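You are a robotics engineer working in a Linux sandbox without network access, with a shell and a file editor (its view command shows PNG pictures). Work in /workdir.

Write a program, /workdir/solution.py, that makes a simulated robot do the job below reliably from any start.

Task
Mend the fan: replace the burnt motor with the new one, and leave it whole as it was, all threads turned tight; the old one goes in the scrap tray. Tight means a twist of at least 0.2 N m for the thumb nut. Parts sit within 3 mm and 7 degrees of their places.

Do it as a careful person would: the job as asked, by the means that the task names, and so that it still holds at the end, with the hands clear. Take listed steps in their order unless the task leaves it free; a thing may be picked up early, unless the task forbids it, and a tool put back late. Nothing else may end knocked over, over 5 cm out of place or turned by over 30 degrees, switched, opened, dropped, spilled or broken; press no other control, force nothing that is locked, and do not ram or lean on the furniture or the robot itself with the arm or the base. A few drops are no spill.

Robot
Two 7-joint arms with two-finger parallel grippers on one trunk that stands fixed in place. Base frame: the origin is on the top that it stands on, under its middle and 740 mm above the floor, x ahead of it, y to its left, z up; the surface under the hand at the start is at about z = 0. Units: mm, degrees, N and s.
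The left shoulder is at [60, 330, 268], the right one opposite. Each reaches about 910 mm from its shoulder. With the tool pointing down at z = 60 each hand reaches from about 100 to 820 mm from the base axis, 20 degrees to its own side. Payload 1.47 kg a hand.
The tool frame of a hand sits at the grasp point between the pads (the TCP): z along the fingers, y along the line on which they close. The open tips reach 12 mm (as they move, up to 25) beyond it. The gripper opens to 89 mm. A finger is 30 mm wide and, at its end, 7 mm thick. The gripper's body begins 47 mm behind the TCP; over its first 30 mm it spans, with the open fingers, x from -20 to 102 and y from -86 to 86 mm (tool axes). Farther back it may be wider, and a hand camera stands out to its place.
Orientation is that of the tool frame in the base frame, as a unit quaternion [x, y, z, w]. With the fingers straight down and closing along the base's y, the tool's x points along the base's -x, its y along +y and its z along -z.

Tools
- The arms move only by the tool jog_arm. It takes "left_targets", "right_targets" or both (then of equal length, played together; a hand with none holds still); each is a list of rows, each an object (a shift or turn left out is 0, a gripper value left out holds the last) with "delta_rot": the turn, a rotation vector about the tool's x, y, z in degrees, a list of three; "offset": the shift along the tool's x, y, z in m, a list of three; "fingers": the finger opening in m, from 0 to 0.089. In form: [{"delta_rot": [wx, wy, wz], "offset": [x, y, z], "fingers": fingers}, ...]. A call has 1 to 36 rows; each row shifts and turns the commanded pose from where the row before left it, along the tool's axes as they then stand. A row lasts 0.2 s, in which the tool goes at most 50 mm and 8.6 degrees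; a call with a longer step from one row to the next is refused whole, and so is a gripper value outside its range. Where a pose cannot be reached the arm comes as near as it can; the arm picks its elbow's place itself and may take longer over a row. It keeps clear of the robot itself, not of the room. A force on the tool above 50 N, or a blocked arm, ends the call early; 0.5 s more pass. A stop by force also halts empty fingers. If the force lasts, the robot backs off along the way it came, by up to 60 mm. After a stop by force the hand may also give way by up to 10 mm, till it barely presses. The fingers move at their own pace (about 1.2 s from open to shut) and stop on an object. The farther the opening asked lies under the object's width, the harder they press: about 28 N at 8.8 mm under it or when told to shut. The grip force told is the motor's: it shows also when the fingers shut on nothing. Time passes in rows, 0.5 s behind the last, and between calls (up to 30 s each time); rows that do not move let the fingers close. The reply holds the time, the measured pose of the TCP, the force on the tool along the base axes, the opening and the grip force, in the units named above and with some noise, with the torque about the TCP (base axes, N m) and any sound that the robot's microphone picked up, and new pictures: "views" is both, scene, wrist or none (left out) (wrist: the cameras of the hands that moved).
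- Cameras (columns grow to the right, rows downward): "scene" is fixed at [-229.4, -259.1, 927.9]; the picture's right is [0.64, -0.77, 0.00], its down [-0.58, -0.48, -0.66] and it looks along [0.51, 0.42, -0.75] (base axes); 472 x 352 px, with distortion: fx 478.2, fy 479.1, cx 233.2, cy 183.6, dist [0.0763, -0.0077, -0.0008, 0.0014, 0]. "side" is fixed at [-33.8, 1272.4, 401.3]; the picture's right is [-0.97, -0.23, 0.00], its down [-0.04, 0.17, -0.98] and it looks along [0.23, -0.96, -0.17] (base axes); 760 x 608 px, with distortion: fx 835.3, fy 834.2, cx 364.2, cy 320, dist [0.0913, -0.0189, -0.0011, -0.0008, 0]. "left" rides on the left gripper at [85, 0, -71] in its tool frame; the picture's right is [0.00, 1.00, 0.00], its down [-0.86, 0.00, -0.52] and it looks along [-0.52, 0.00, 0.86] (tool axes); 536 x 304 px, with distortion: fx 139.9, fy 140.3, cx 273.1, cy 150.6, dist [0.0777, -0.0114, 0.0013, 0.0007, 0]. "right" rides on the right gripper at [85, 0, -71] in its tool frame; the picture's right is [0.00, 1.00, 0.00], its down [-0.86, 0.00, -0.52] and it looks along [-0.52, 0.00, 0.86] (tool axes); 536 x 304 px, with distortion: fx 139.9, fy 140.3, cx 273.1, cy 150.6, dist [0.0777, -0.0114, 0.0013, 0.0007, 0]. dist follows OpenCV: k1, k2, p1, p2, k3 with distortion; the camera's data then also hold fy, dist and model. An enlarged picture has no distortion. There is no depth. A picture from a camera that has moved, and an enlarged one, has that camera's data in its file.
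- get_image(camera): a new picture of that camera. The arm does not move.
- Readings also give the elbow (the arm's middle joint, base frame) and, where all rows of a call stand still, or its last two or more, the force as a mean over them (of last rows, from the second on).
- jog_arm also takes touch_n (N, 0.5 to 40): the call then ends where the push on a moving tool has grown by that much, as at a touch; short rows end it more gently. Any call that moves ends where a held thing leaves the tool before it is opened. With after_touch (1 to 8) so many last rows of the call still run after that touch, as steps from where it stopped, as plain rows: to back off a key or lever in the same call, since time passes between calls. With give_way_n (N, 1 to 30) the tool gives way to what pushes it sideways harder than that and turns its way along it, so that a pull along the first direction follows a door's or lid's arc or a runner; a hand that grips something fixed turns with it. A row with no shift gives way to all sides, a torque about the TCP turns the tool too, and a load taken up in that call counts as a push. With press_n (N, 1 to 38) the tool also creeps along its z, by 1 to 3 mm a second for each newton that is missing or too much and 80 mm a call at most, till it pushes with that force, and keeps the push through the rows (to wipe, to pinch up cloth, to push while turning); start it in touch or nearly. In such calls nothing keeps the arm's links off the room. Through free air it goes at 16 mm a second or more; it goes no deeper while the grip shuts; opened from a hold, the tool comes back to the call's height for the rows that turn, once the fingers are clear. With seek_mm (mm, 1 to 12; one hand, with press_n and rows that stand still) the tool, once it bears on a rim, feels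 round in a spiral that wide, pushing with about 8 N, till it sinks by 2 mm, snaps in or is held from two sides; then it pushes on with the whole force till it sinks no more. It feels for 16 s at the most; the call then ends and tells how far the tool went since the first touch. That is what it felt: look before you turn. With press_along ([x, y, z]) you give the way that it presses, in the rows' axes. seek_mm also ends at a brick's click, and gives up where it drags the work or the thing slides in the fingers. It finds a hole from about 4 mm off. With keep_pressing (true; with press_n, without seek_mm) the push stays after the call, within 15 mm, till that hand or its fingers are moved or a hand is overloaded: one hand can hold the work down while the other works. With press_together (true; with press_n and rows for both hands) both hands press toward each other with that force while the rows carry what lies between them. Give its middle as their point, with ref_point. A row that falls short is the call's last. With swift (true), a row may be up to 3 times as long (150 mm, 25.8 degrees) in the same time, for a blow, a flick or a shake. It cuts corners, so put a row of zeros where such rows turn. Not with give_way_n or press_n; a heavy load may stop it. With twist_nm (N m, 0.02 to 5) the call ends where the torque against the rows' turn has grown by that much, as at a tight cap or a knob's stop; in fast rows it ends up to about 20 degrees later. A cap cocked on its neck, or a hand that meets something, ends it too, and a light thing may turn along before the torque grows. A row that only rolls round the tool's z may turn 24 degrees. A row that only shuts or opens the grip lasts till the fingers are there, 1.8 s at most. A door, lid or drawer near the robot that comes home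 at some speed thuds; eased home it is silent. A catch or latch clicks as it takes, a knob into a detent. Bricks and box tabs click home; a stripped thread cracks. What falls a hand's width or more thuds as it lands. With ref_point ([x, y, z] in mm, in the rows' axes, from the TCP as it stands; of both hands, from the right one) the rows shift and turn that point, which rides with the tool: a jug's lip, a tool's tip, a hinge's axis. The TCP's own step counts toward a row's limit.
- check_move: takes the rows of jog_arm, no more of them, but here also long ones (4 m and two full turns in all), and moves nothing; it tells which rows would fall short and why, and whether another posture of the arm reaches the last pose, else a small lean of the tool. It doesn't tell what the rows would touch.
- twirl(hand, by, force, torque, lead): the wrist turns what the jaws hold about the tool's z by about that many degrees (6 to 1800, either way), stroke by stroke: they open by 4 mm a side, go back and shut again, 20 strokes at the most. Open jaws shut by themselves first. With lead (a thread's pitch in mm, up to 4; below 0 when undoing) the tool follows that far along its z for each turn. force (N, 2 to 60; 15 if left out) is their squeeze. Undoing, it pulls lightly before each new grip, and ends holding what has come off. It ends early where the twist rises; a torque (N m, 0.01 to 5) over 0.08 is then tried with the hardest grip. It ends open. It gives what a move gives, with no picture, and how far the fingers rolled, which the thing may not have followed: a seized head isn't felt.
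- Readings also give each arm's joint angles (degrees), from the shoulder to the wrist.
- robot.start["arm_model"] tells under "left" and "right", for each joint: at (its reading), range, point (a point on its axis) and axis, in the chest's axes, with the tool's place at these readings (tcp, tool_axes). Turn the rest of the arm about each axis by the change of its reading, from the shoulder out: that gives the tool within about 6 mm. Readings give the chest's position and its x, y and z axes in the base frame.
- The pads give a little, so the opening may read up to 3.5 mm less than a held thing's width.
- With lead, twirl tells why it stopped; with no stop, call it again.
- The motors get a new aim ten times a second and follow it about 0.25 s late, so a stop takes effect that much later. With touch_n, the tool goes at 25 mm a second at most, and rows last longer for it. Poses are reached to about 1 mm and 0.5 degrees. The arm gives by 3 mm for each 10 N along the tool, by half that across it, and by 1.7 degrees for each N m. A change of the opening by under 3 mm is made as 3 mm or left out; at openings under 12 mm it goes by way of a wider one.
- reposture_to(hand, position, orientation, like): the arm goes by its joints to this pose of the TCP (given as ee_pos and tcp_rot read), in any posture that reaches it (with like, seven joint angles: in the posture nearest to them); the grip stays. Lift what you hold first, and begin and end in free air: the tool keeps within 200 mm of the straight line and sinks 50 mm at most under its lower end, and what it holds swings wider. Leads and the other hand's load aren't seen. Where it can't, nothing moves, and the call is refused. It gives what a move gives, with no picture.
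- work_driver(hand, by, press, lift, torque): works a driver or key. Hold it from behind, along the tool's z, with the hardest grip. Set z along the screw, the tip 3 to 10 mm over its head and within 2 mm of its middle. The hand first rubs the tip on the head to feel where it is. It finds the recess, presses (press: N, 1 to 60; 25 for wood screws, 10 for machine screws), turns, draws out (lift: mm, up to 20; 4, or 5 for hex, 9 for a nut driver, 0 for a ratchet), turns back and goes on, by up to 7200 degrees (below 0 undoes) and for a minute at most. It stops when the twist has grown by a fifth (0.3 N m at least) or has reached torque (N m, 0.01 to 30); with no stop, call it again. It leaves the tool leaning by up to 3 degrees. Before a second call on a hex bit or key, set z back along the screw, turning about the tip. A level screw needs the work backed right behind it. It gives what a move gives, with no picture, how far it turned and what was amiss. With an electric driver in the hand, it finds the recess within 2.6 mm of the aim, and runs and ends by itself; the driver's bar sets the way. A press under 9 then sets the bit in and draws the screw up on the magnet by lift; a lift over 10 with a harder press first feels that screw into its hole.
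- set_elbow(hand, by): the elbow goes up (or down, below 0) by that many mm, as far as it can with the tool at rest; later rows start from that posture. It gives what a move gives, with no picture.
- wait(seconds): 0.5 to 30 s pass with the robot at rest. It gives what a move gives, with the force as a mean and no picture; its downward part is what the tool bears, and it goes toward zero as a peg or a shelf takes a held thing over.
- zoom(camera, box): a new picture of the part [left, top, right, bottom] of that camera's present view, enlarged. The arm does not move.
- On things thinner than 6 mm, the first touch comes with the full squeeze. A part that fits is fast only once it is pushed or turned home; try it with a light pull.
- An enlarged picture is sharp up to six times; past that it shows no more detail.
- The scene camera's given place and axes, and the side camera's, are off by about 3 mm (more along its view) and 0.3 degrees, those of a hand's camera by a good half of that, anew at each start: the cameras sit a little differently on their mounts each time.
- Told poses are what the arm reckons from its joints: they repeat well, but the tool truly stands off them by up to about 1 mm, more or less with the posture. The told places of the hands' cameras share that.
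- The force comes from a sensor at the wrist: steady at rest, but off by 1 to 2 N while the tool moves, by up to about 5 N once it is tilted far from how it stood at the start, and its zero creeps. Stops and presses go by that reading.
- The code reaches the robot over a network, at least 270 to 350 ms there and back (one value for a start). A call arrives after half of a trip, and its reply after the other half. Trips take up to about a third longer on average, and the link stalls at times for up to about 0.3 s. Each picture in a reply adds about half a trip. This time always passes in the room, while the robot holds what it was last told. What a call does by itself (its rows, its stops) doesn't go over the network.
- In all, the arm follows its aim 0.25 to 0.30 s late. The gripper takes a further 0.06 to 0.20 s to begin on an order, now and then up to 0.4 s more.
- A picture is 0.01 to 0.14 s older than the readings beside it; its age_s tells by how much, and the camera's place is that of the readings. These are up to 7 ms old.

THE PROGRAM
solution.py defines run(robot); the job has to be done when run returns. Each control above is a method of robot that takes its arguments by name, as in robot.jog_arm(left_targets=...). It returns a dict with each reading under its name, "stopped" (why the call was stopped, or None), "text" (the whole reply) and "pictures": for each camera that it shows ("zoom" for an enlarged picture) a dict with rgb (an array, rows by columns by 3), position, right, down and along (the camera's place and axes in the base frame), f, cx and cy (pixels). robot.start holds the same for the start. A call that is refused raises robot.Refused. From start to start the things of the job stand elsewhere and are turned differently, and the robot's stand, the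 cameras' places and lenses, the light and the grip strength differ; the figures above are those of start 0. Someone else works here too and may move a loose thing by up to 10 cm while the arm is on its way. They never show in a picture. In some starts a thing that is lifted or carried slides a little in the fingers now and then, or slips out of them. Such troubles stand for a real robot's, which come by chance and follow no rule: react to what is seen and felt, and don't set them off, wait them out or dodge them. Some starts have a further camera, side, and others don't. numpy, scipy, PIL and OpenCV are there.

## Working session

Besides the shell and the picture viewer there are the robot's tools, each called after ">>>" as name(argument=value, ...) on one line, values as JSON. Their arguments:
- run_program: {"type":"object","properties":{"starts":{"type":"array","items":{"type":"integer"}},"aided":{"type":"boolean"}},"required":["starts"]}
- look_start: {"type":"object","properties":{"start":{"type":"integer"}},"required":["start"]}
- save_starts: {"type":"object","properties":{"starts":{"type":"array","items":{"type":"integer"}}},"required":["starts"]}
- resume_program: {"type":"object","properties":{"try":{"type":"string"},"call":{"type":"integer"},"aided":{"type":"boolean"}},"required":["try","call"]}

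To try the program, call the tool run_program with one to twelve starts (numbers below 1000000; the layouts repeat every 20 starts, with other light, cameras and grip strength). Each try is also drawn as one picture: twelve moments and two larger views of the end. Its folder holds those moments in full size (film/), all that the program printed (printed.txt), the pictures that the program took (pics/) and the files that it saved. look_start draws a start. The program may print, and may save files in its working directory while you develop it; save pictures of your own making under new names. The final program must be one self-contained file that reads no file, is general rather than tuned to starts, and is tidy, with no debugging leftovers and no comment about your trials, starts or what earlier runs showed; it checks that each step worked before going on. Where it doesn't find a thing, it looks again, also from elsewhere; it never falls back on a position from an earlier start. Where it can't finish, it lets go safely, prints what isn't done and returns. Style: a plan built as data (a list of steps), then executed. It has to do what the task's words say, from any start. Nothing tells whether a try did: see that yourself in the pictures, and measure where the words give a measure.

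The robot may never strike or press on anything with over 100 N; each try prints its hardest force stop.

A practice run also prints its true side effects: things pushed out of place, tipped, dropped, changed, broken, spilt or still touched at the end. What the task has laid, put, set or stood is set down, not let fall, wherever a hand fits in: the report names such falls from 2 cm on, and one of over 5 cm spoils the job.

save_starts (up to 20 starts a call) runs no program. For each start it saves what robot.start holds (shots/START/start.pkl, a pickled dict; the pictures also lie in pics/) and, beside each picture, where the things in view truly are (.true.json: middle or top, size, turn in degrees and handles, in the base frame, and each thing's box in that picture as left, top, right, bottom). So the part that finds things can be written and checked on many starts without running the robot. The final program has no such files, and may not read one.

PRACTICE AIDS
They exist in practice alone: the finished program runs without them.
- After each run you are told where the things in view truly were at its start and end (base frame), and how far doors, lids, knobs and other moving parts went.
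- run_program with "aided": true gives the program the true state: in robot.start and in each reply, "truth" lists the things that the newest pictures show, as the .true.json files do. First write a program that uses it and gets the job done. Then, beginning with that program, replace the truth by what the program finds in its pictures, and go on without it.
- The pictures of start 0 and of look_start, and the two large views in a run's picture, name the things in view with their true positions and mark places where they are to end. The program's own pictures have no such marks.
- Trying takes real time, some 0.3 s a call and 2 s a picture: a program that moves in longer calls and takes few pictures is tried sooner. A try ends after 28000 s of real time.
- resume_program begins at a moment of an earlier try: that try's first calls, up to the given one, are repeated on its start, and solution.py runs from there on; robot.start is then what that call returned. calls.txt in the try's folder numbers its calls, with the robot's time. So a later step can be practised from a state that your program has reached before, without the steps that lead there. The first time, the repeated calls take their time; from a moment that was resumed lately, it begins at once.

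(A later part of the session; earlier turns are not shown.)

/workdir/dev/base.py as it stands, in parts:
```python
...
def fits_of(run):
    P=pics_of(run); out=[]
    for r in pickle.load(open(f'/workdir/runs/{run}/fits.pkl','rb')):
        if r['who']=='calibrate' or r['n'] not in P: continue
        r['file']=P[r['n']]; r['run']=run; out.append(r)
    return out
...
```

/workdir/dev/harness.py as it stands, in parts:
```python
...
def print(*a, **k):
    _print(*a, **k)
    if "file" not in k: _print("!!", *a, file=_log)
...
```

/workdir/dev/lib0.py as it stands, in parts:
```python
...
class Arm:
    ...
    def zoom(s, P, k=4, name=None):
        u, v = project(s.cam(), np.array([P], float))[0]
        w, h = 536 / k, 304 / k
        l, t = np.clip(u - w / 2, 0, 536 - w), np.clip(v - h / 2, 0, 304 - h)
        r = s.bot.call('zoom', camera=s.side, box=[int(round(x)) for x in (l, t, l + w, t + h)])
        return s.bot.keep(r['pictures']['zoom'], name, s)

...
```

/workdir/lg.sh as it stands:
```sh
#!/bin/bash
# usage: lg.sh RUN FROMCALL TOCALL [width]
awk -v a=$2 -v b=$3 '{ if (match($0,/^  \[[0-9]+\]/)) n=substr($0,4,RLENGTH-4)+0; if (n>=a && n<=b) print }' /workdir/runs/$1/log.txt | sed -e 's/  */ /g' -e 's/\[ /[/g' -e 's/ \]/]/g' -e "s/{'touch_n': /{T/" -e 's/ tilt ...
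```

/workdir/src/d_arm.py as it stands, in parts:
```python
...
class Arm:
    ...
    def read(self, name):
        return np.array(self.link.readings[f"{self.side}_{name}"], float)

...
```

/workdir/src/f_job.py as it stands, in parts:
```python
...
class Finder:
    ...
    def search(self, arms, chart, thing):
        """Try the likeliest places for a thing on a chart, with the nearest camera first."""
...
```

View /workdir/runs/032_start5/film.png

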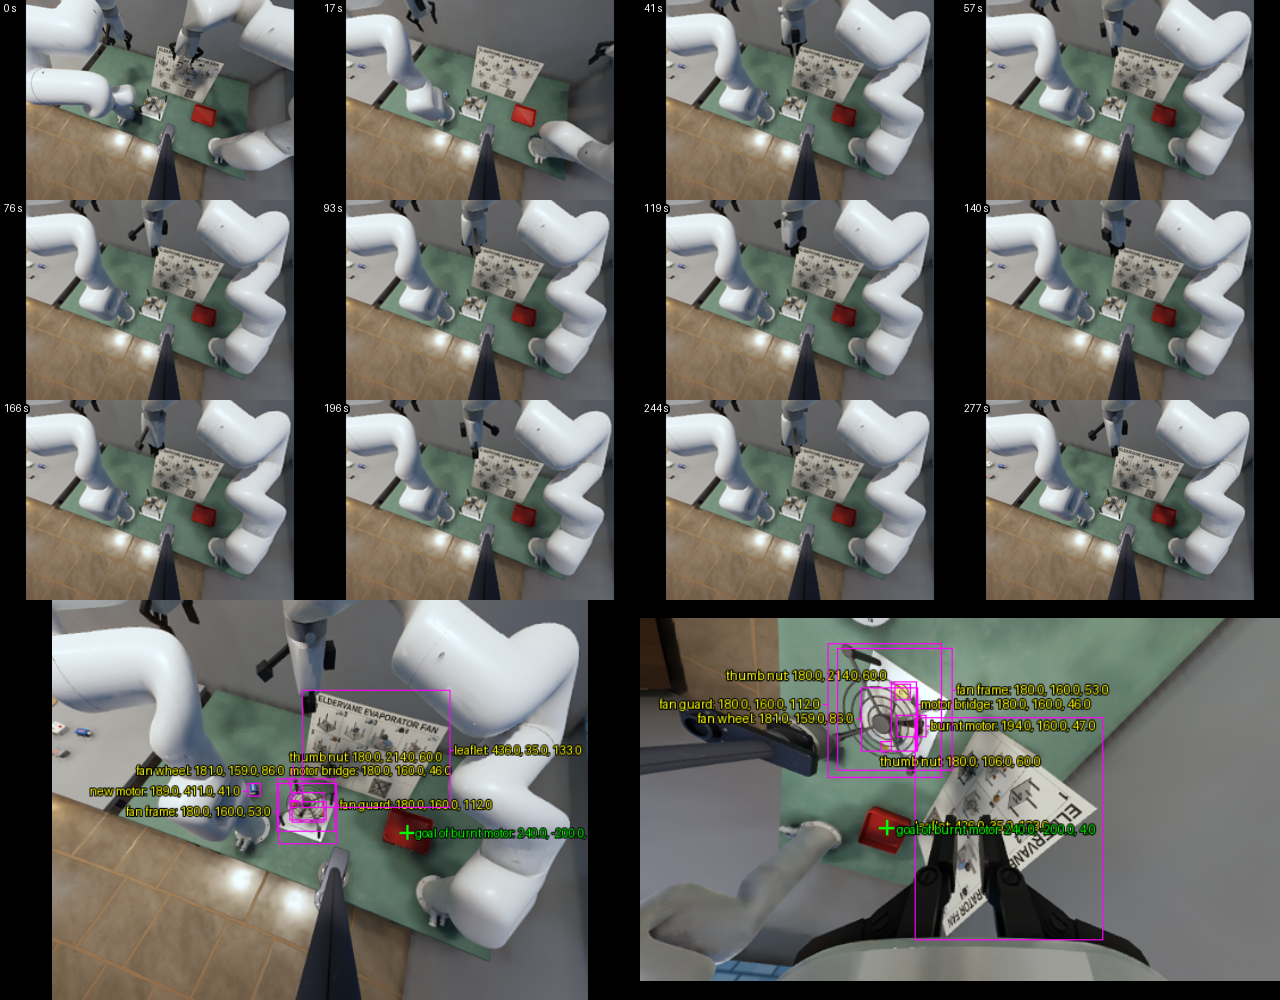

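```bash
cd /workdir; sed -n '/^def L(n)/,$p' dev/dims.py | grep -n "^def " ; cat > /tmp/m1.py <<'EOF'
exec(open('/workdir/dev/base.py').read())
ims=[]
for run in ['029_start0','029_start3','029_start9','029_start14','029_start7','029_start19','029_start2','029_start18']:
    F=fits_of(run)
    for shape,who in (('WHEEL','note_yaw'),('BRIDGE','confirm'),('GUARD','confirm')):
        r=[r for r in F if r['shape']==shape and (who!='confirm' or r['who']==who)]
        if r: ims.append(cv2.resize(cv2.imread(r[0]['file']),(268,200)))
while len(ims)%6: ims.append(ims[0]*0)
cv2.imwrite('/workdir/pics/m.png',np.vstack([np.hstack(ims[i:i+6]) for i in range(0,len(ims),6)]))
print(json.load(open(glob.glob('/workdir/runs/029_start7/pics/*zoom.json')[3])))
EOF
python /tmp/m1.py; python - <<'EOF'
import pickle
F=pickle.load(open('/workdir/runs/029_start7/fits.pkl','rb'))
r=[r for r in F if r['n']==183][0]; print(r['truth']['thumb nut'])
import glob,re
for f in sorted(glob.glob('/workdir/runs/029_start*/log.txt')):
    L=[l for l in open(f) if 'fit sits' in l]
    print(f[14:27],' '.join(re.search(r'#\d+ (\w+)',a)[1][:3]+':'+re.search(r's=(\S+)',a)[1][1:]+'/'+re.search(r's=(\S+)',b)[1][1:] for a,b in zip(L[::2],L[1::2])))
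EOF
```

```text
1:def L(n): return pickle.load(open('/workdir/runs/'+n+'.pkl','rb'))
2:def overlay(view, bodies, k=2, crop=True):
15:def tile(ims,cols=3,size=(520,420),name='/workdir/pics/m.png',labels=None):
23:def fitdims(make, dims, items, doubt=1.0, rounds=8, free=(3,3,.3,.1,.1,3)):
49:def truth_pose(p,name,k=0):
55:def joint(models, items, rounds=10, verbose=True, mounts=None):
{'position': [508.6, 384.9, 449.6], 'right': [0.173, -0.9849, -0.0025], 'down': [-0.8404, -0.1489, 0.5212], 'along': [-0.5137, -0.088, -0.8534], 'f': 845.3, 'cx': 109.6, 'cy': 147.6, 'age_s': 0.032}
[{'name': 'thumb nut', 'centre': [180.0, 116.0, 60.0], 'size': [25.0, 24.0, 17.0], 'yaw': -90.0, 'tilt': 0, 'foot_top_z': [52.0, 69.0]}, {'name': 'thumb nut', 'centre': [166.0, 45.0, 61.0], 'size': [25.0, 24.0, 17.0], 'yaw': -47.0, 'tilt': 176, 'foot_top_z': [51.0, 70.0]}]
029_start0/lo new:.90/.89 gro:.94/.93 bri:.98/.98 fir:.89/.94 sec:.95/.94 whe:.91/.91 gua:.91/.91
029_start1/lo 
029_start11/l 
029_start13/l new:.84/.85
029_start14/l new:.91/.88 gro:.73/.73 bri:.94/.94 fir:.89/.91 sec:.86/.86 whe:.92/.91 gua:.91/.91
029_start18/l bur:.13/.14
029_start19/l new:.89/.88 gro:.82/.80 bri:.99/.91 fir:.21/.26
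029_start2/lo sec:.78/.98 new:.88/.90 gro:.86/.87 bri:.94/.94 fir:.86/.89
029_start3/lo new:.87/.87 gro:.83/.85 bri:.98/.98 fir:.87/.88 sec:.89/.96 whe:.92/.92 gua:.91/.91
029_start5/lo 
029_start7/lo fir:.18/.14 new:.86/.86 gro:.79/.80
029_start9/lo new:.89/.91 gro:.81/.80 bri:.95/.93 fir:.91/.95 sec:.95/.95 whe:.92/.91 gua:.92/.91
```

View /workdir/pics/m.png

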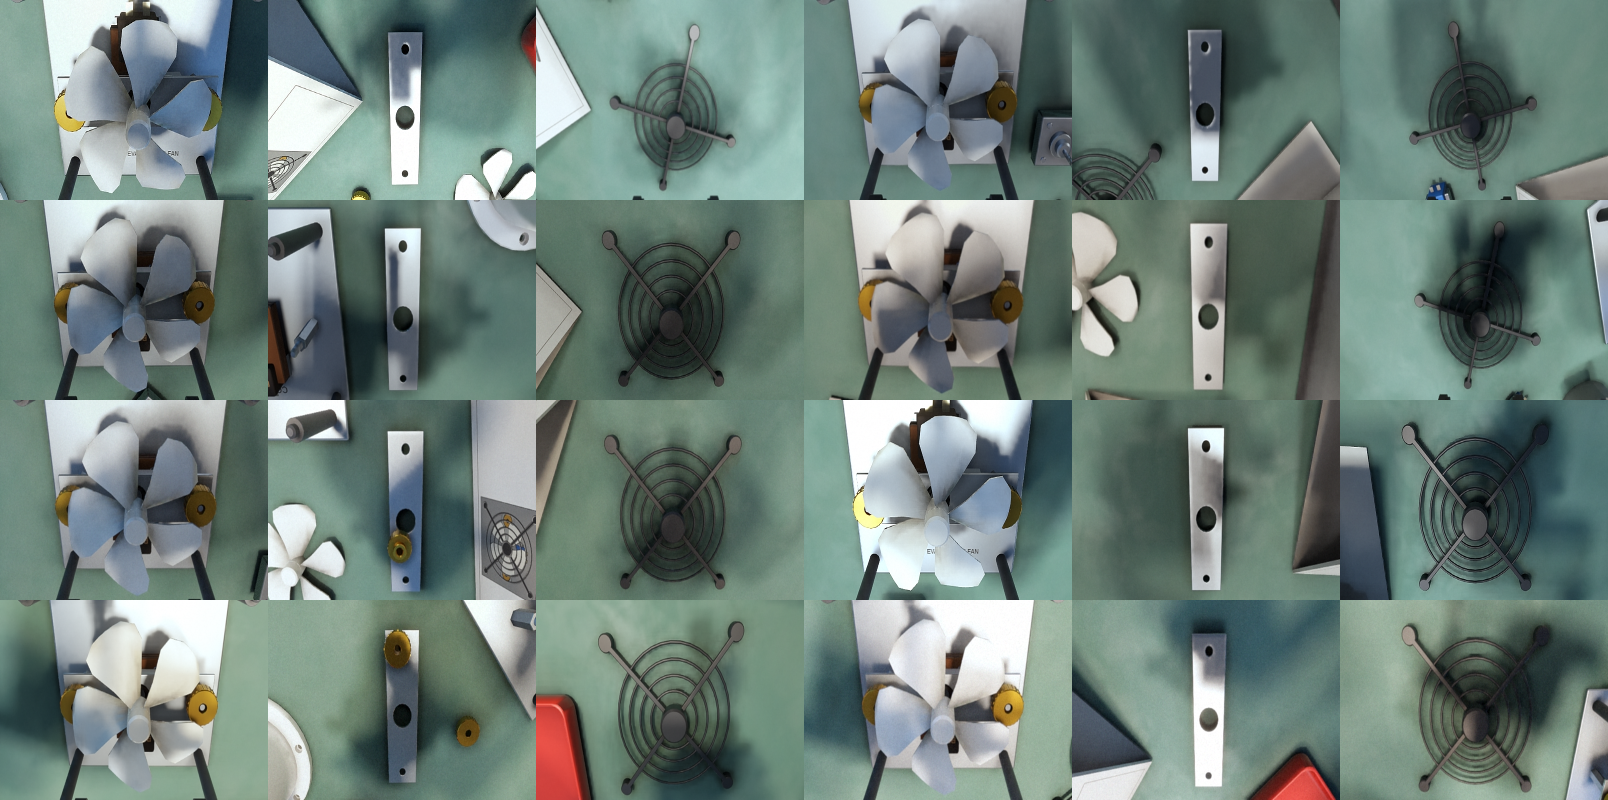

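```bash
cd /workdir; grep -H "has been moved" runs/0[12]*/log.txt | cut -c6-120; echo; for r in 029_start1 029_start11 029_start13 029_start18 029_start5; do echo == $r; grep -E "^(==|!!)" runs/$r/log.txt | cut -c1-150 | tail -12; done
```

```text
021_start0/log.txt:!! Beginning a step again: the frame has been moved
021_start17/log.txt:!! Beginning a step again: the grommet has been moved
021_start18/log.txt:!! Beginning a step again: the frame has been moved
021_start2/log.txt:!! Beginning a step again: the frame has been moved
021_start2/log.txt:!! Beginning a step again: the leaflet has been moved
029_start11/log.txt:!! Beginning a step again: the first nut has been moved
029_start14/log.txt:!! Beginning a step again: the wheel has been moved
029_start18/log.txt:!! Beginning a step again: the burnt motor has been moved
029_start19/log.txt:!! Beginning a step again: the first nut has been moved
029_start2/log.txt:!! Beginning a step again: the second nut has been moved
029_start2/log.txt:!! Beginning a step again: the second nut has been moved
029_start9/log.txt:!! Beginning a step again: the guard has been moved

== 029_start1
== unscrew ['second nut'] call 212 real 623 cpu 13
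== take_off ['bridge'] call 306 real 928 cpu 14
!! Beginning a step again: the bridge did not come to stand
!! Beginning a step again: the bridge did not come to stand
!! Beginning a step again: the bridge did not come to stand
!! Beginning a step again: the bridge did not come to stand
!! Beginning a step again: the bridge did not come to stand
!! Beginning a step again: the bridge did not come to stand
!! Giving up: the right arm was stopped: stopped (right hand): the force on the tool passed its limit at 75 N (the readings are from after the stop); 
!! While drawing back: the bridge did not come to stand
!! While drawing back: the right arm was stopped: stopped (right hand): the force on the tool passed its limit at 73 N (the readings are from after th
!! Not done: take off bridge; take off grommet; scrap burnt motor; put in new motor; put in grommet; put in bridge; screw on first nut; screw on secon
== 029_start11
== take_off ['grommet'] call 331 real 986 cpu 14
== scrap ['burnt motor'] call 355 real 1031 cpu 15
== put_in ['new motor'] call 379 real 1080 cpu 19
!! Beginning a step again: the right hand did not get to its place
!! Beginning a step again: the left arm was stopped: stopped (left hand): the force on the tool passed its limit at 50 N (the readings are from after 
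!! Beginning a step again: the left arm has no clear way
!! Beginning a step again: the left arm has no clear way
!! Beginning a step again: the left arm has no clear way
!! Beginning a step again: the left arm has no clear way
!! Giving up: the left arm has no clear way
!! While drawing back: the left arm was stopped: stopped (left hand): the force on the tool passed its limit at 60 N (the readings are from after the 
!! Not done: put in new motor; put in grommet; put in bridge; screw on first nut; screw on second nut; put in wheel; snap on guard; clear hands
== 029_start13
== scrap ['burnt motor'] call 349 real 1049 cpu 15
== put_in ['new motor'] call 376 real 1106 cpu 20
== put_in ['grommet'] call 409 real 1164 cpu 22
!! Beginning a step again: the left arm was stopped: stopped (left hand): the force on the tool passed its limit at 77 N (the readings are from after 
!! Beginning a step again: the left arm was stopped: stopped (left hand): the force on the tool passed its limit at 66 N (the readings are from after 
!! Beginning a step again: the left arm was stopped: stopped (left hand): the force on the tool passed its limit at 52 N (the readings are from after 
!! Beginning a step again: the left arm was stopped: stopped (left hand): the force on the tool passed its limit at 50 N (the readings are from after 
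!! Beginning a step again: the left arm was stopped: stopped (left hand): the force on the tool passed its limit at 50 N (the readings are from after 
!! Beginning a step again: the left arm was stopped: stopped (left hand): the force on the tool passed its limit at 53 N (the readings are from after 
!! Giving up: the left arm was stopped: stopped (left hand): the force on the tool passed its limit at 74 N (the readings are from after the stop); th
!! While drawing back: the left arm was stopped: stopped (left hand): the force on the tool passed its limit at 73 N (the readings are from after the 
!! Not done: put in grommet; put in bridge; screw on first nut; screw on second nut; put in wheel; snap on guard; clear hands
== 029_start18
== unscrew ['second nut'] call 207 real 628 cpu 13
== take_off ['bridge'] call 301 real 950 cpu 15
== take_off ['grommet'] call 325 real 996 cpu 15
== scrap ['burnt motor'] call 350 real 1046 cpu 16
!! Beginning a step again: the burnt motor slipped out of the fingers
!! Beginning a step again: the burnt motor is not to be found
!! Beginning a step again: the burnt motor is not to be found
!! Beginning a step again: the burnt motor has been moved
!! Beginning a step again: no hand can get at the burnt motor
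!! Beginning a step again: no hand can get at the burnt motor
!! Giving up: no hand can get at the burnt motor
!! Not done: scrap burnt motor; put in new motor; put in grommet; put in bridge; screw on first nut; screw on second nut; put in wheel; snap on guard;
== 029_start5
== take_off ['bridge'] call 291 real 887 cpu 13
== take_off ['grommet'] call 315 real 926 cpu 14
== scrap ['burnt motor'] call 339 real 964 cpu 15
== put_in ['new motor'] call 360 real 1003 cpu 18
!! Beginning a step again: the right hand cannot go down to the new motor
!! Beginning a step again: the right hand cannot go down to the new motor
!! Beginning a step again: the left hand cannot go down to the new motor
!! Beginning a step again: the left hand cannot go down to the new motor
!! Beginning a step again: the right hand cannot go down to the new motor
!! Beginning a step again: the right hand cannot go down to the new motor
!! Giving up: the left hand cannot go down to the new motor
!! Not done: put in new motor; put in grommet; put in bridge; screw on first nut; screw on second nut; put in wheel; snap on guard; clear hands
```

```bash
cd /workdir; ./lg.sh 029_start1 306 336 210 | grep -v "fit " ; echo; ./lg.sh 029_start11 379 412 210 | grep -v "fit "; echo;  ./lg.sh 029_start13 405 414 210 | grep -v "fit "
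```

```text
 [307] t=640 r repo {'LIKE': [76, 8, 0, 111, 0, 61, -13]} p=[178.8 161.9 205.5] y90 l0.1 F=[-0.1 -0.1 0.3] T=0.02 w=36.5 g=0.1 j=[70 8 7 111 -1 61 -12] hardest press of base, trunk or arm so far: 52 N
 [308] t=642 r jog_2 [0.046] p=[178.4 161.9 205.1] y90 l0.0 F=[-0.2 0.2 0.1] T=0.02 w=45.6 g=0.2 j=[70 8 7 111 -1 61 -12] hardest press of base, trunk or arm so far: 52 N
 [311] t=644 r jog_3 p=[178.4 161.5 91.5] y90 l0.1 F=[-0.4 -0.6 0.2] T=0.02 w=45.6 g=0.0 j=[74 17 3 119 -1 44 -13] hardest press of base, trunk or arm so far: 52 N
 [312] t=646 r jog_6 {T6} p=[178.8 161.7 68.3] y90 l0.2 F=[0.3 0. 0.1] T=0.02 w=45.6 g=0.1 j=[74 20 3 120 -1 40 -13] hardest press of base, trunk or arm so far: 52 N
 [313] t=647 r jog_1 p=[178.9 161.9 68.8] y90 l0.1 F=[0.2 0.1 0.4] T=0.02 w=45.6 g=0.1 j=[74 20 3 120 -1 40 -13] hardest press of base, trunk or arm so far: 52 N
 [314] t=649 r jog_2 [0.0] p=[178.8 161.9 68.7] y90 l0.1 F=[-0.1 0. 0.2] T=0.02 w=34.0 g=27.5 j=[74 20 3 120 -1 40 -13] hardest press of base, trunk or arm so far: 52 N
 [315] t=654 r jog_20 {T9} p=[179. 162.3 117.4] y90 l0.1 F=[0.1 -0.2 -0.6] T=0.02 w=34.0 g=28.3 j=[73 15 4 118 -1 48 -13] hardest press of base, trunk or arm so far: 52 N
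 [316] t=655 r jog_5 {T12} p=[178.6 161.9 128.9] y90 l0.1 F=[-0.1 0. -0.9] T=0.02 w=34.0 g=27.4 j=[73 14 4 117 -1 49 -13] hardest press of base, trunk or arm so far: 52 N
 [317] t=657 r jog_4 p=[178.8 161.5 204.7] y90 l0.2 F=[0. 0. -0.6] T=0.02 w=34.0 g=28.0 j=[72 8 5 111 -1 61 -13] hardest press of base, trunk or arm so far: 52 N
 [318] t=660 r repo p=[354. -10.4 204.6] y90 l0.1 F=[-0.2 0.3 -0.7] T=0.01 w=34.0 g=28.0 j=[44 -5 3 127 0 58 -43] hardest press of base, trunk or arm so far: 52 N
 [319] t=661 r repo p=[530.1 -184.8 205.5] y90 l0.1 F=[-0.2 0. -0.4] T=0.03 w=34.0 g=28.0 j=[18 6 0 114 0 60 -73] hardest press of base, trunk or arm so far: 52 N
 [323] t=665 r jog_6 p=[530.8 -182.5 79.6] y91 l2.4 F=[-6.5 -2.2 11.4] T=0.66 w=34.0 g=27.8 j=[16 16 1 124 2 38 -76] hardest press of base, trunk or arm so far: 52 N
 [324] t=666 r jog_7 {T4} p=[530.1 -181.5 77.4] y92 l3.5 F=[-3.2 -0.1 1.2] T=0.29 w=34.0 g=28.3 j=[15 16 2 125 3 36 -77] @3 TOUCH hardest press of base, trunk or arm so far: 52 N
!! Beginning a step again: the bridge did not come to stand
 [325] t=669 r jog_5 {T12} p=[531.5 -183.9 89.8] y91 l3.1 F=[-0.2 0.1 -0.3] T=0.01 w=34.0 g=28.2 j=[15 14 1 124 2 39 -77] hardest press of base, trunk or arm so far: 52 N
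 [326] t=671 r jog_6 p=[527.4 -188.3 205.2] y91 l3.1 F=[-0.2 0. -0.9] T=0.02 w=34.0 g=27.8 j=[15 3 2 118 2 57 -76] hardest press of base, trunk or arm so far: 52 N
 [327] t=674 r repo p=[528.4 -186.5 205.] y1 l1.6 F=[0.2 0.1 -0.4] T=0.03 w=34.0 g=28.1 j=[17 4 0 116 1 58 15] hardest press of base, trunk or arm so far: 52 N
 [328] t=676 r repo {'LIKE': [17, 5, 0, 114, 0, 60, 107]} p=[530.2 -184.8 204.9] y-90 l0.3 F=[0. -0.2 -0.7] T=0.02 w=34.0 g=27.7 j=[20 6 -3 114 0 60 107] hardest press of base, trunk or arm so far: 52 N
 [332] t=680 r jog_6 p=[529.5 -184.7 73.2] y-90 l0.3 F=[0. 0.2 -0.4] T=0.02 w=34.0 g=27.9 j=[20 17 -3 123 1 40 106] hardest press of base, trunk or arm so far: 52 N
 [333] t=682 r jog_7 {T4} p=[530.4 -184.9 54.4] y-90 l0.4 F=[0. 0.1 -0.5] T=0.01 w=34.0 g=28.1 j=[17 19 0 123 0 37 107] @6 TOUCH hardest press of base, trunk or arm so far: 52 N
!! Beginning a step again: the bridge did not come to stand
 [334] t=684 r jog_5 {T12} p=[530.1 -185. 66.9] y-90 l0.5 F=[-0.1 0.3 -0.6] T=0.01 w=34.0 g=28.0 j=[17 18 0 123 0 39 106] hardest press of base, trunk or arm so far: 52 N
 [335] t=686 r jog_7 p=[529.2 -185. 205.4] y-90 l0.1 F=[0.1 0.1 -0.9] T=0.02 w=34.0 g=28.3 j=[17 5 0 115 0 60 107] hardest press of base, trunk or arm so far: 52 N
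 [336] t=688 r repo p=[550.9 -163.8 205.6] y-135 l0.3 F=[0. 0.1 -0.4] T=0.03 w=34.0 g=27.9 j=[20 10 -2 108 0 62 154] hardest press of base, trunk or arm so far: 52 N

 [379] t=777 l jog_8 p=[253.5 -300. 203.8] y-0 l0.0 F=[-0.4 -0.1 0.1] T=-0.03 w=57.5 g=0.0 j=[72 41 2 62 -1 77 73] 
== put_in ['new motor'] call 379 real 1080 cpu 19
 [380] t=780 l repo p=[554.3 70. 419.8] y37 l22.2 F=[-0.3 0. 0.6] T=-0.02 w=57.5 g=0.1 j=[84 20 -62 76 -2 83 63] 
 [381] t=782 l repo {'LIKE': [100, 0, -131, 90, 0, 90, 50]} p=[464.3 571.8 391.2] y81 l0.2 F=[-0.7 -0.2 1.4] T=-0.02 w=57.5 g=0.2 j=[89 0 -120 90 0 90 50] 
 [382] t=785 r repo {'LIKE': [83, 18, -50, 80, 0, 82, 78]} p=[506.9 4. 369.1] y-43 l14.9 F=[0.4 -0.1 -0.2] T=0.00 w=36.8 g=0.0 j=[80 17 -46 80 -1 82 79] 
 [383] t=788 r repo p=[185.5 298.2 206.1] y-27 l0.1 F=[0.4 0.4 0.4] T=0.01 w=36.8 g=0.1 j=[79 36 0 70 0 74 106] 
 [384] t=790 r jog_2 [0.058] p=[186. 298.3 204.9] y-27 l0.2 F=[0.3 -0.1 -0.3] T=0.00 w=58.0 g=0.1 j=[79 36 0 70 0 74 106] 
 [386] t=792 r jog_3 p=[185.2 298.5 198.6] y-27 l0.2 F=[0.6 0.1 -0.2] T=0.00 w=58.0 g=0.0 j=[79 36 0 71 0 73 106] right hand out of reach, approached as far as the arm can: row 1 (row 1: the arm would meet the 
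 [387] t=793 r jog_2 p=[185.4 298.4 198.4] y-27 l0.2 F=[0.4 -0.2 -0.1] T=0.00 w=58.0 g=0.1 j=[79 36 0 71 0 73 106] right hand out of reach, approached as far as the arm can: row 1 (row 1: the arm would meet the
 [388] t=794 r jog_2 p=[185.4 298.4 198.4] y-27 l0.2 F=[0.4 -0.2 0.] T=0.00 w=58.0 g=0.0 j=[79 36 0 71 0 73 106] right hand out of reach, approached as far as the arm can: row 1 (row 1: the arm would meet the o
!! Beginning a step again: the right hand did not get to its place
 [389] t=796 r jog_5 {T12} p=[185. 297.8 210.6] y-27 l0.2 F=[0.4 0.1 -0.4] T=0.00 w=58.0 g=0.0 j=[79 36 0 70 0 75 106] 
 [390] t=798 r jog_4 p=[185.2 298.2 264.] y-27 l0.1 F=[0.3 -0.1 -0.2] T=0.00 w=58.0 g=0.0 j=[79 36 0 60 0 84 106] right hand out of reach, approached as far as the arm can: row 4 (row 4: the arm would meet the 
 [391] t=800 r repo p=[491.3 9.9 412.8] y-43 l16.7 F=[0.2 -0.2 -0.3] T=0.01 w=58.0 g=0.1 j=[88 17 -54 75 -1 86 79] 
 [392] t=803 r repo {'LIKE': [100, 0, -113, 90, 0, 90, 50]} p=[519.8 -433.8 391.6] y-63 l0.3 F=[0.3 -0.1 0.] T=0.00 w=58.0 g=0.0 j=[93 0 -106 90 0 90 50] 
 [393] t=804 l repo p=[465.8 570.4 391.6] y81 l0.1 F=[-0.4 -0.4 0.6] T=-0.02 w=57.5 g=0.1 j=[89 0 -120 90 0 90 50] 
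 [394] t=807 l repo {'LIKE': [74, -11, -98, 98, 35, 46, 1]} p=[635.8 543. 450.3] y55 l52.7 F=[-29.3 -11.6 0.3] T=0.09 w=60.5 g=3.2 j=[71 -12 -94 99 34 46 2] 
 [395] t=808 l repo {'LIKE': [58, -22, -75, 105, 71, 1, -49]} p=[635.6 544.3 450.6] y55 l53.0 F=[-4.2 0.2 1.8] T=0.08 w=61.2 g=0.9 j=[70 -12 -94 99 34 46 2] stopped (left hand): the force on the tool passed its
!! Beginning a step again: the left arm was stopped: stopped (left hand): the force on the tool passed its limit at 50 N (the readings are from after the stop); the commanded pose is now the measured one
 [396] t=811 l repo p=[606.7 515.5 420.4] y73 l81.2 F=[-0.5 0. 0.2] T=-0.02 w=57.5 g=0.1 j=[60 -44 -66 125 75 3 -51] 
 [397] t=813 l repo p=[408.3 421.2 327.8] y56 l64.5 F=[-0.3 0. 0.4] T=-0.02 w=57.5 g=0.1 j=[49 -76 -38 151 115 -39 -101] 
 [397] REFUSED reposture_to it found no way there; nothing moved [('position', [181.0, 297.57, 205.0]), ('like', [72.2, -49.68, -27.33, 156.24, 158.33, -71.39, -145.88]), ('orientation', [0.97, -0.23, 0.0, 0.0]
 [398] t=815 l repo p=[294.6 359.1 266.8] y9 l33.5 F=[-0.2 0.1 0.5] T=-0.02 w=57.5 g=0.1 j=[59 -71 -31 151 138 -65 -129] 
 [398] REFUSED reposture_to it found no way there; nothing moved [('position', [181.0, 297.57, 205.0]), ('like', [72.2, -49.68, -27.33, 156.24, 158.33, -71.39, -145.88]), ('orientation', [0.97, -0.23, 0.0, 0.0]
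 [399] t=816 l repo p=[295.4 358.5 320.2] y9 l33.4 F=[-0.6 -0.1 0.4] T=0.00 w=57.5 g=0.1 j=[62 -68 -28 141 142 -71 -130] 
 [400] t=818 l repo p=[181.6 297.5 319.4] y-27 l0.4 F=[-0.5 -0.3 0.7] T=-0.01 w=57.5 g=0.0 j=[75 -49 -22 138 163 -89 -146] 
 [400] REFUSED reposture_to it found no way there; nothing moved [('position', [181.0, 297.57, 205.0]), ('like', [72.2, -49.68, -27.33, 156.24, 158.33, -71.39, -145.88]), ('orientation', [0.97, -0.23, 0.0, 0.0]
 [401] t=819 l repo p=[181.8 296.5 319.5] y-27 l0.2 F=[-0.4 -0.1 0.3] T=-0.01 w=57.5 g=0.0 j=[75 -49 -22 138 163 -89 -146] 
 [402] t=821 l repo p=[195.7 347.2 269.7] y-15 l13.6 F=[-0.5 -0.5 0.8] T=-0.02 w=57.5 g=0.0 j=[56 -43 -18 147 156 -83 -146] 
 [403] t=822 l repo p=[181.8 297.5 319.4] y-27 l0.2 F=[-0.4 -0.3 0.7] T=-0.01 w=57.5 g=0.1 j=[75 -49 -22 138 163 -89 -147] 
 [403] REFUSED reposture_to it found no way there; nothing moved [('position', [181.0, 297.57, 205.0]), ('like', [72.2, -49.68, -27.33, 156.24, 158.33, -71.39, -145.88]), ('orientation', [0.97, -0.23, 0.0, 0.0]
 [403] REFUSED reposture_to it found no way there; nothing moved [('position', [181.0, 297.57, 205.0]), ('like', [72.2, -49.68, -27.33, 156.24, 158.33, -71.39, -145.88]), ('orientation', [0.97, -0.23, 0.0, 0.0]
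 [404] t=824 l repo p=[181.6 297.3 261.5] y-26 l0.7 F=[-0.7 -0.4 0.6] T=-0.01 w=57.5 g=0.0 j=[74 -50 -24 148 161 -81 -145] 
 [404] REFUSED reposture_to it found no way there; nothing moved [('position', [181.0, 297.57, 205.0]), ('like', [72.2, -49.68, -27.33, 156.24, 158.33, -71.39, -145.88]), ('orientation', [0.97, -0.23, 0.0, 0.0]
 [405] t=826 l repo p=[181.2 297.9 319.7] y-27 l0.3 F=[-0.6 -0.2 0.8] T=-0.02 w=57.5 g=0.0 j=[75 -50 -22 138 163 -90 -146] 
 [405] REFUSED reposture_to it found no way there; nothing moved [('position', [181.0, 297.57, 205.0]), ('like', [72.2, -49.68, -27.33, 156.24, 158.33, -71.39, -145.88]), ('orientation', [0.97, -0.23, 0.0, 0.0]
 [406] t=828 l repo p=[181.5 297.9 319.3] y-27 l0.1 F=[-0.4 -0.4 0.5] T=-0.01 w=57.5 g=0.0 j=[76 -50 -22 138 163 -89 -146] 
 [407] t=829 l repo p=[195.5 347.4 270.] y-15 l13.4 F=[-0.4 -0.7 0.9] T=-0.02 w=57.5 g=0.2 j=[57 -44 -18 147 156 -83 -146] 
 [408] t=830 l repo p=[181.5 297.7 319.7] y-27 l0.2 F=[-0.4 -0.5 0.5] T=-0.02 w=57.5 g=0.1 j=[75 -49 -22 138 163 -89 -146] 
 [408] REFUSED reposture_to it found no way there; nothing moved [('position', [181.0, 297.57, 205.0]), ('like', [72.2, -49.68, -27.33, 156.24, 158.33, -71.39, -145.88]), ('orientation', [0.97, -0.23, 0.0, 0.0]
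 [408] REFUSED reposture_to it found no way there; nothing moved [('position', [181.0, 297.57, 205.0]), ('like', [52.25, -43.01, -19.01, 154.94, 166.05, -67.1, -163.18]), ('orientation', [0.97, -0.23, 0.0, 0.0]
 [409] t=832 l repo p=[181.5 297.6 261.5] y-27 l0.3 F=[-0.4 -0.3 0.6] T=-0.01 w=57.5 g=0.1 j=[65 -48 -21 147 164 -79 -154] 
 [409] REFUSED reposture_to it found no way there; nothing moved [('position', [181.0, 297.57, 205.0]), ('like', [52.25, -43.01, -19.01, 154.94, 166.05, -67.1, -163.18]), ('orientation', [0.97, -0.23, 0.0, 0.0]
 [410] t=834 l repo p=[182.4 296.8 320.5] y-27 l0.2 F=[-0.2 -0.4 0.7] T=-0.01 w=57.5 g=0.1 j=[68 -47 -20 137 165 -88 -153] 
 [411] t=835 l repo p=[181. 297.6 318.7] y-27 l0.3 F=[-0.4 -0.3 0.6] T=-0.01 w=57.5 g=0.0 j=[56 -44 -16 137 168 -86 -162] 
 [411] REFUSED reposture_to it found no way there; nothing moved [('position', [181.0, 297.57, 205.0]), ('like', [52.25, -43.01, -19.01, 154.94, 166.05, -67.1, -163.18]), ('orientation', [0.97, -0.23, 0.0, 0.0]
 [412] t=837 l repo p=[181.1 297.9 318.7] y-27 l0.3 F=[-0.3 -0.3 0.7] T=0.00 w=57.5 g=0.0 j=[58 -45 -17 137 168 -86 -160] 

 [405] t=839 l jog_2 [0.058] p=[194.6 62.1 44.5] y0 l0.1 F=[-0.1 -0.1 -0.4] T=0.02 w=57.6 g=0.1 j=[5 34 74 138 130 -44 -64] 
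 [406] t=841 l jog_5 {T12} p=[194.5 62.1 56.7] y0 l0.1 F=[0. -0.2 -0.3] T=0.01 w=57.6 g=0.0 j=[2 33 77 137 132 -45 -65] 
 [407] t=843 l jog_8 p=[194.5 62.1 205.1] y-0 l0.2 F=[0.5 0. -0.2] T=0.01 w=57.6 g=0.0 j=[-19 32 106 126 146 -68 -77] 
== put_in ['grommet'] call 409 real 1164 cpu 22
 [410] t=847 l repo p=[194.4 62.4 320.5] y0 l0.0 F=[0.2 -0.5 -0.3] T=0.01 w=57.6 g=0.1 j=[-20 33 115 110 150 -86 -79] 
 [411] t=849 l repo p=[283. -223.5 318.7] y18 l47.6 F=[0. -0.7 -0.4] T=0.06 w=57.6 g=0.0 j=[28 22 65 96 118 -42 -49] 
 [411] REFUSED reposture_to it found no way there; nothing moved [('position', [132.56, -379.98, 578.54]), ('like', [77.98, 12.4, 13.33, 82.48, 83.19, 1.35, -15.52]), ('orientation', [0.72, -0.14, 0.1, 0.67])] 
 [412] t=851 l repo p=[282.9 -223.7 319.5] y18 l47.6 F=[0. -0.4 -0.4] T=0.05 w=57.6 g=0.0 j=[27 22 65 96 118 -42 -49] 
 [413] t=853 l repo {'LIKE': [43, 18, 13, 94, 88, -8, -24]} p=[560.2 -179.1 396.7] y32 l68.9 F=[0.3 -0.7 0.6] T=0.06 w=57.6 g=0.1 j=[43 17 13 95 84 -8 -20] 
 [414] t=854 l repo {'LIKE': [58, 13, -39, 92, 58, 26, 0]} p=[620.2 -127.1 428.8] y34 l70.4 F=[-1.7 0. 0.4] T=0.32 w=57.6 g=0.1 j=[46 16 -2 93 77 2 -16] stopped (left hand): the force on the tool passed its lim
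!! Beginning a step again: the left arm was stopped: stopped (left hand): the force on the tool passed its limit at 77 N (the readings are from after the stop); the commanded pose is now the measured one
```

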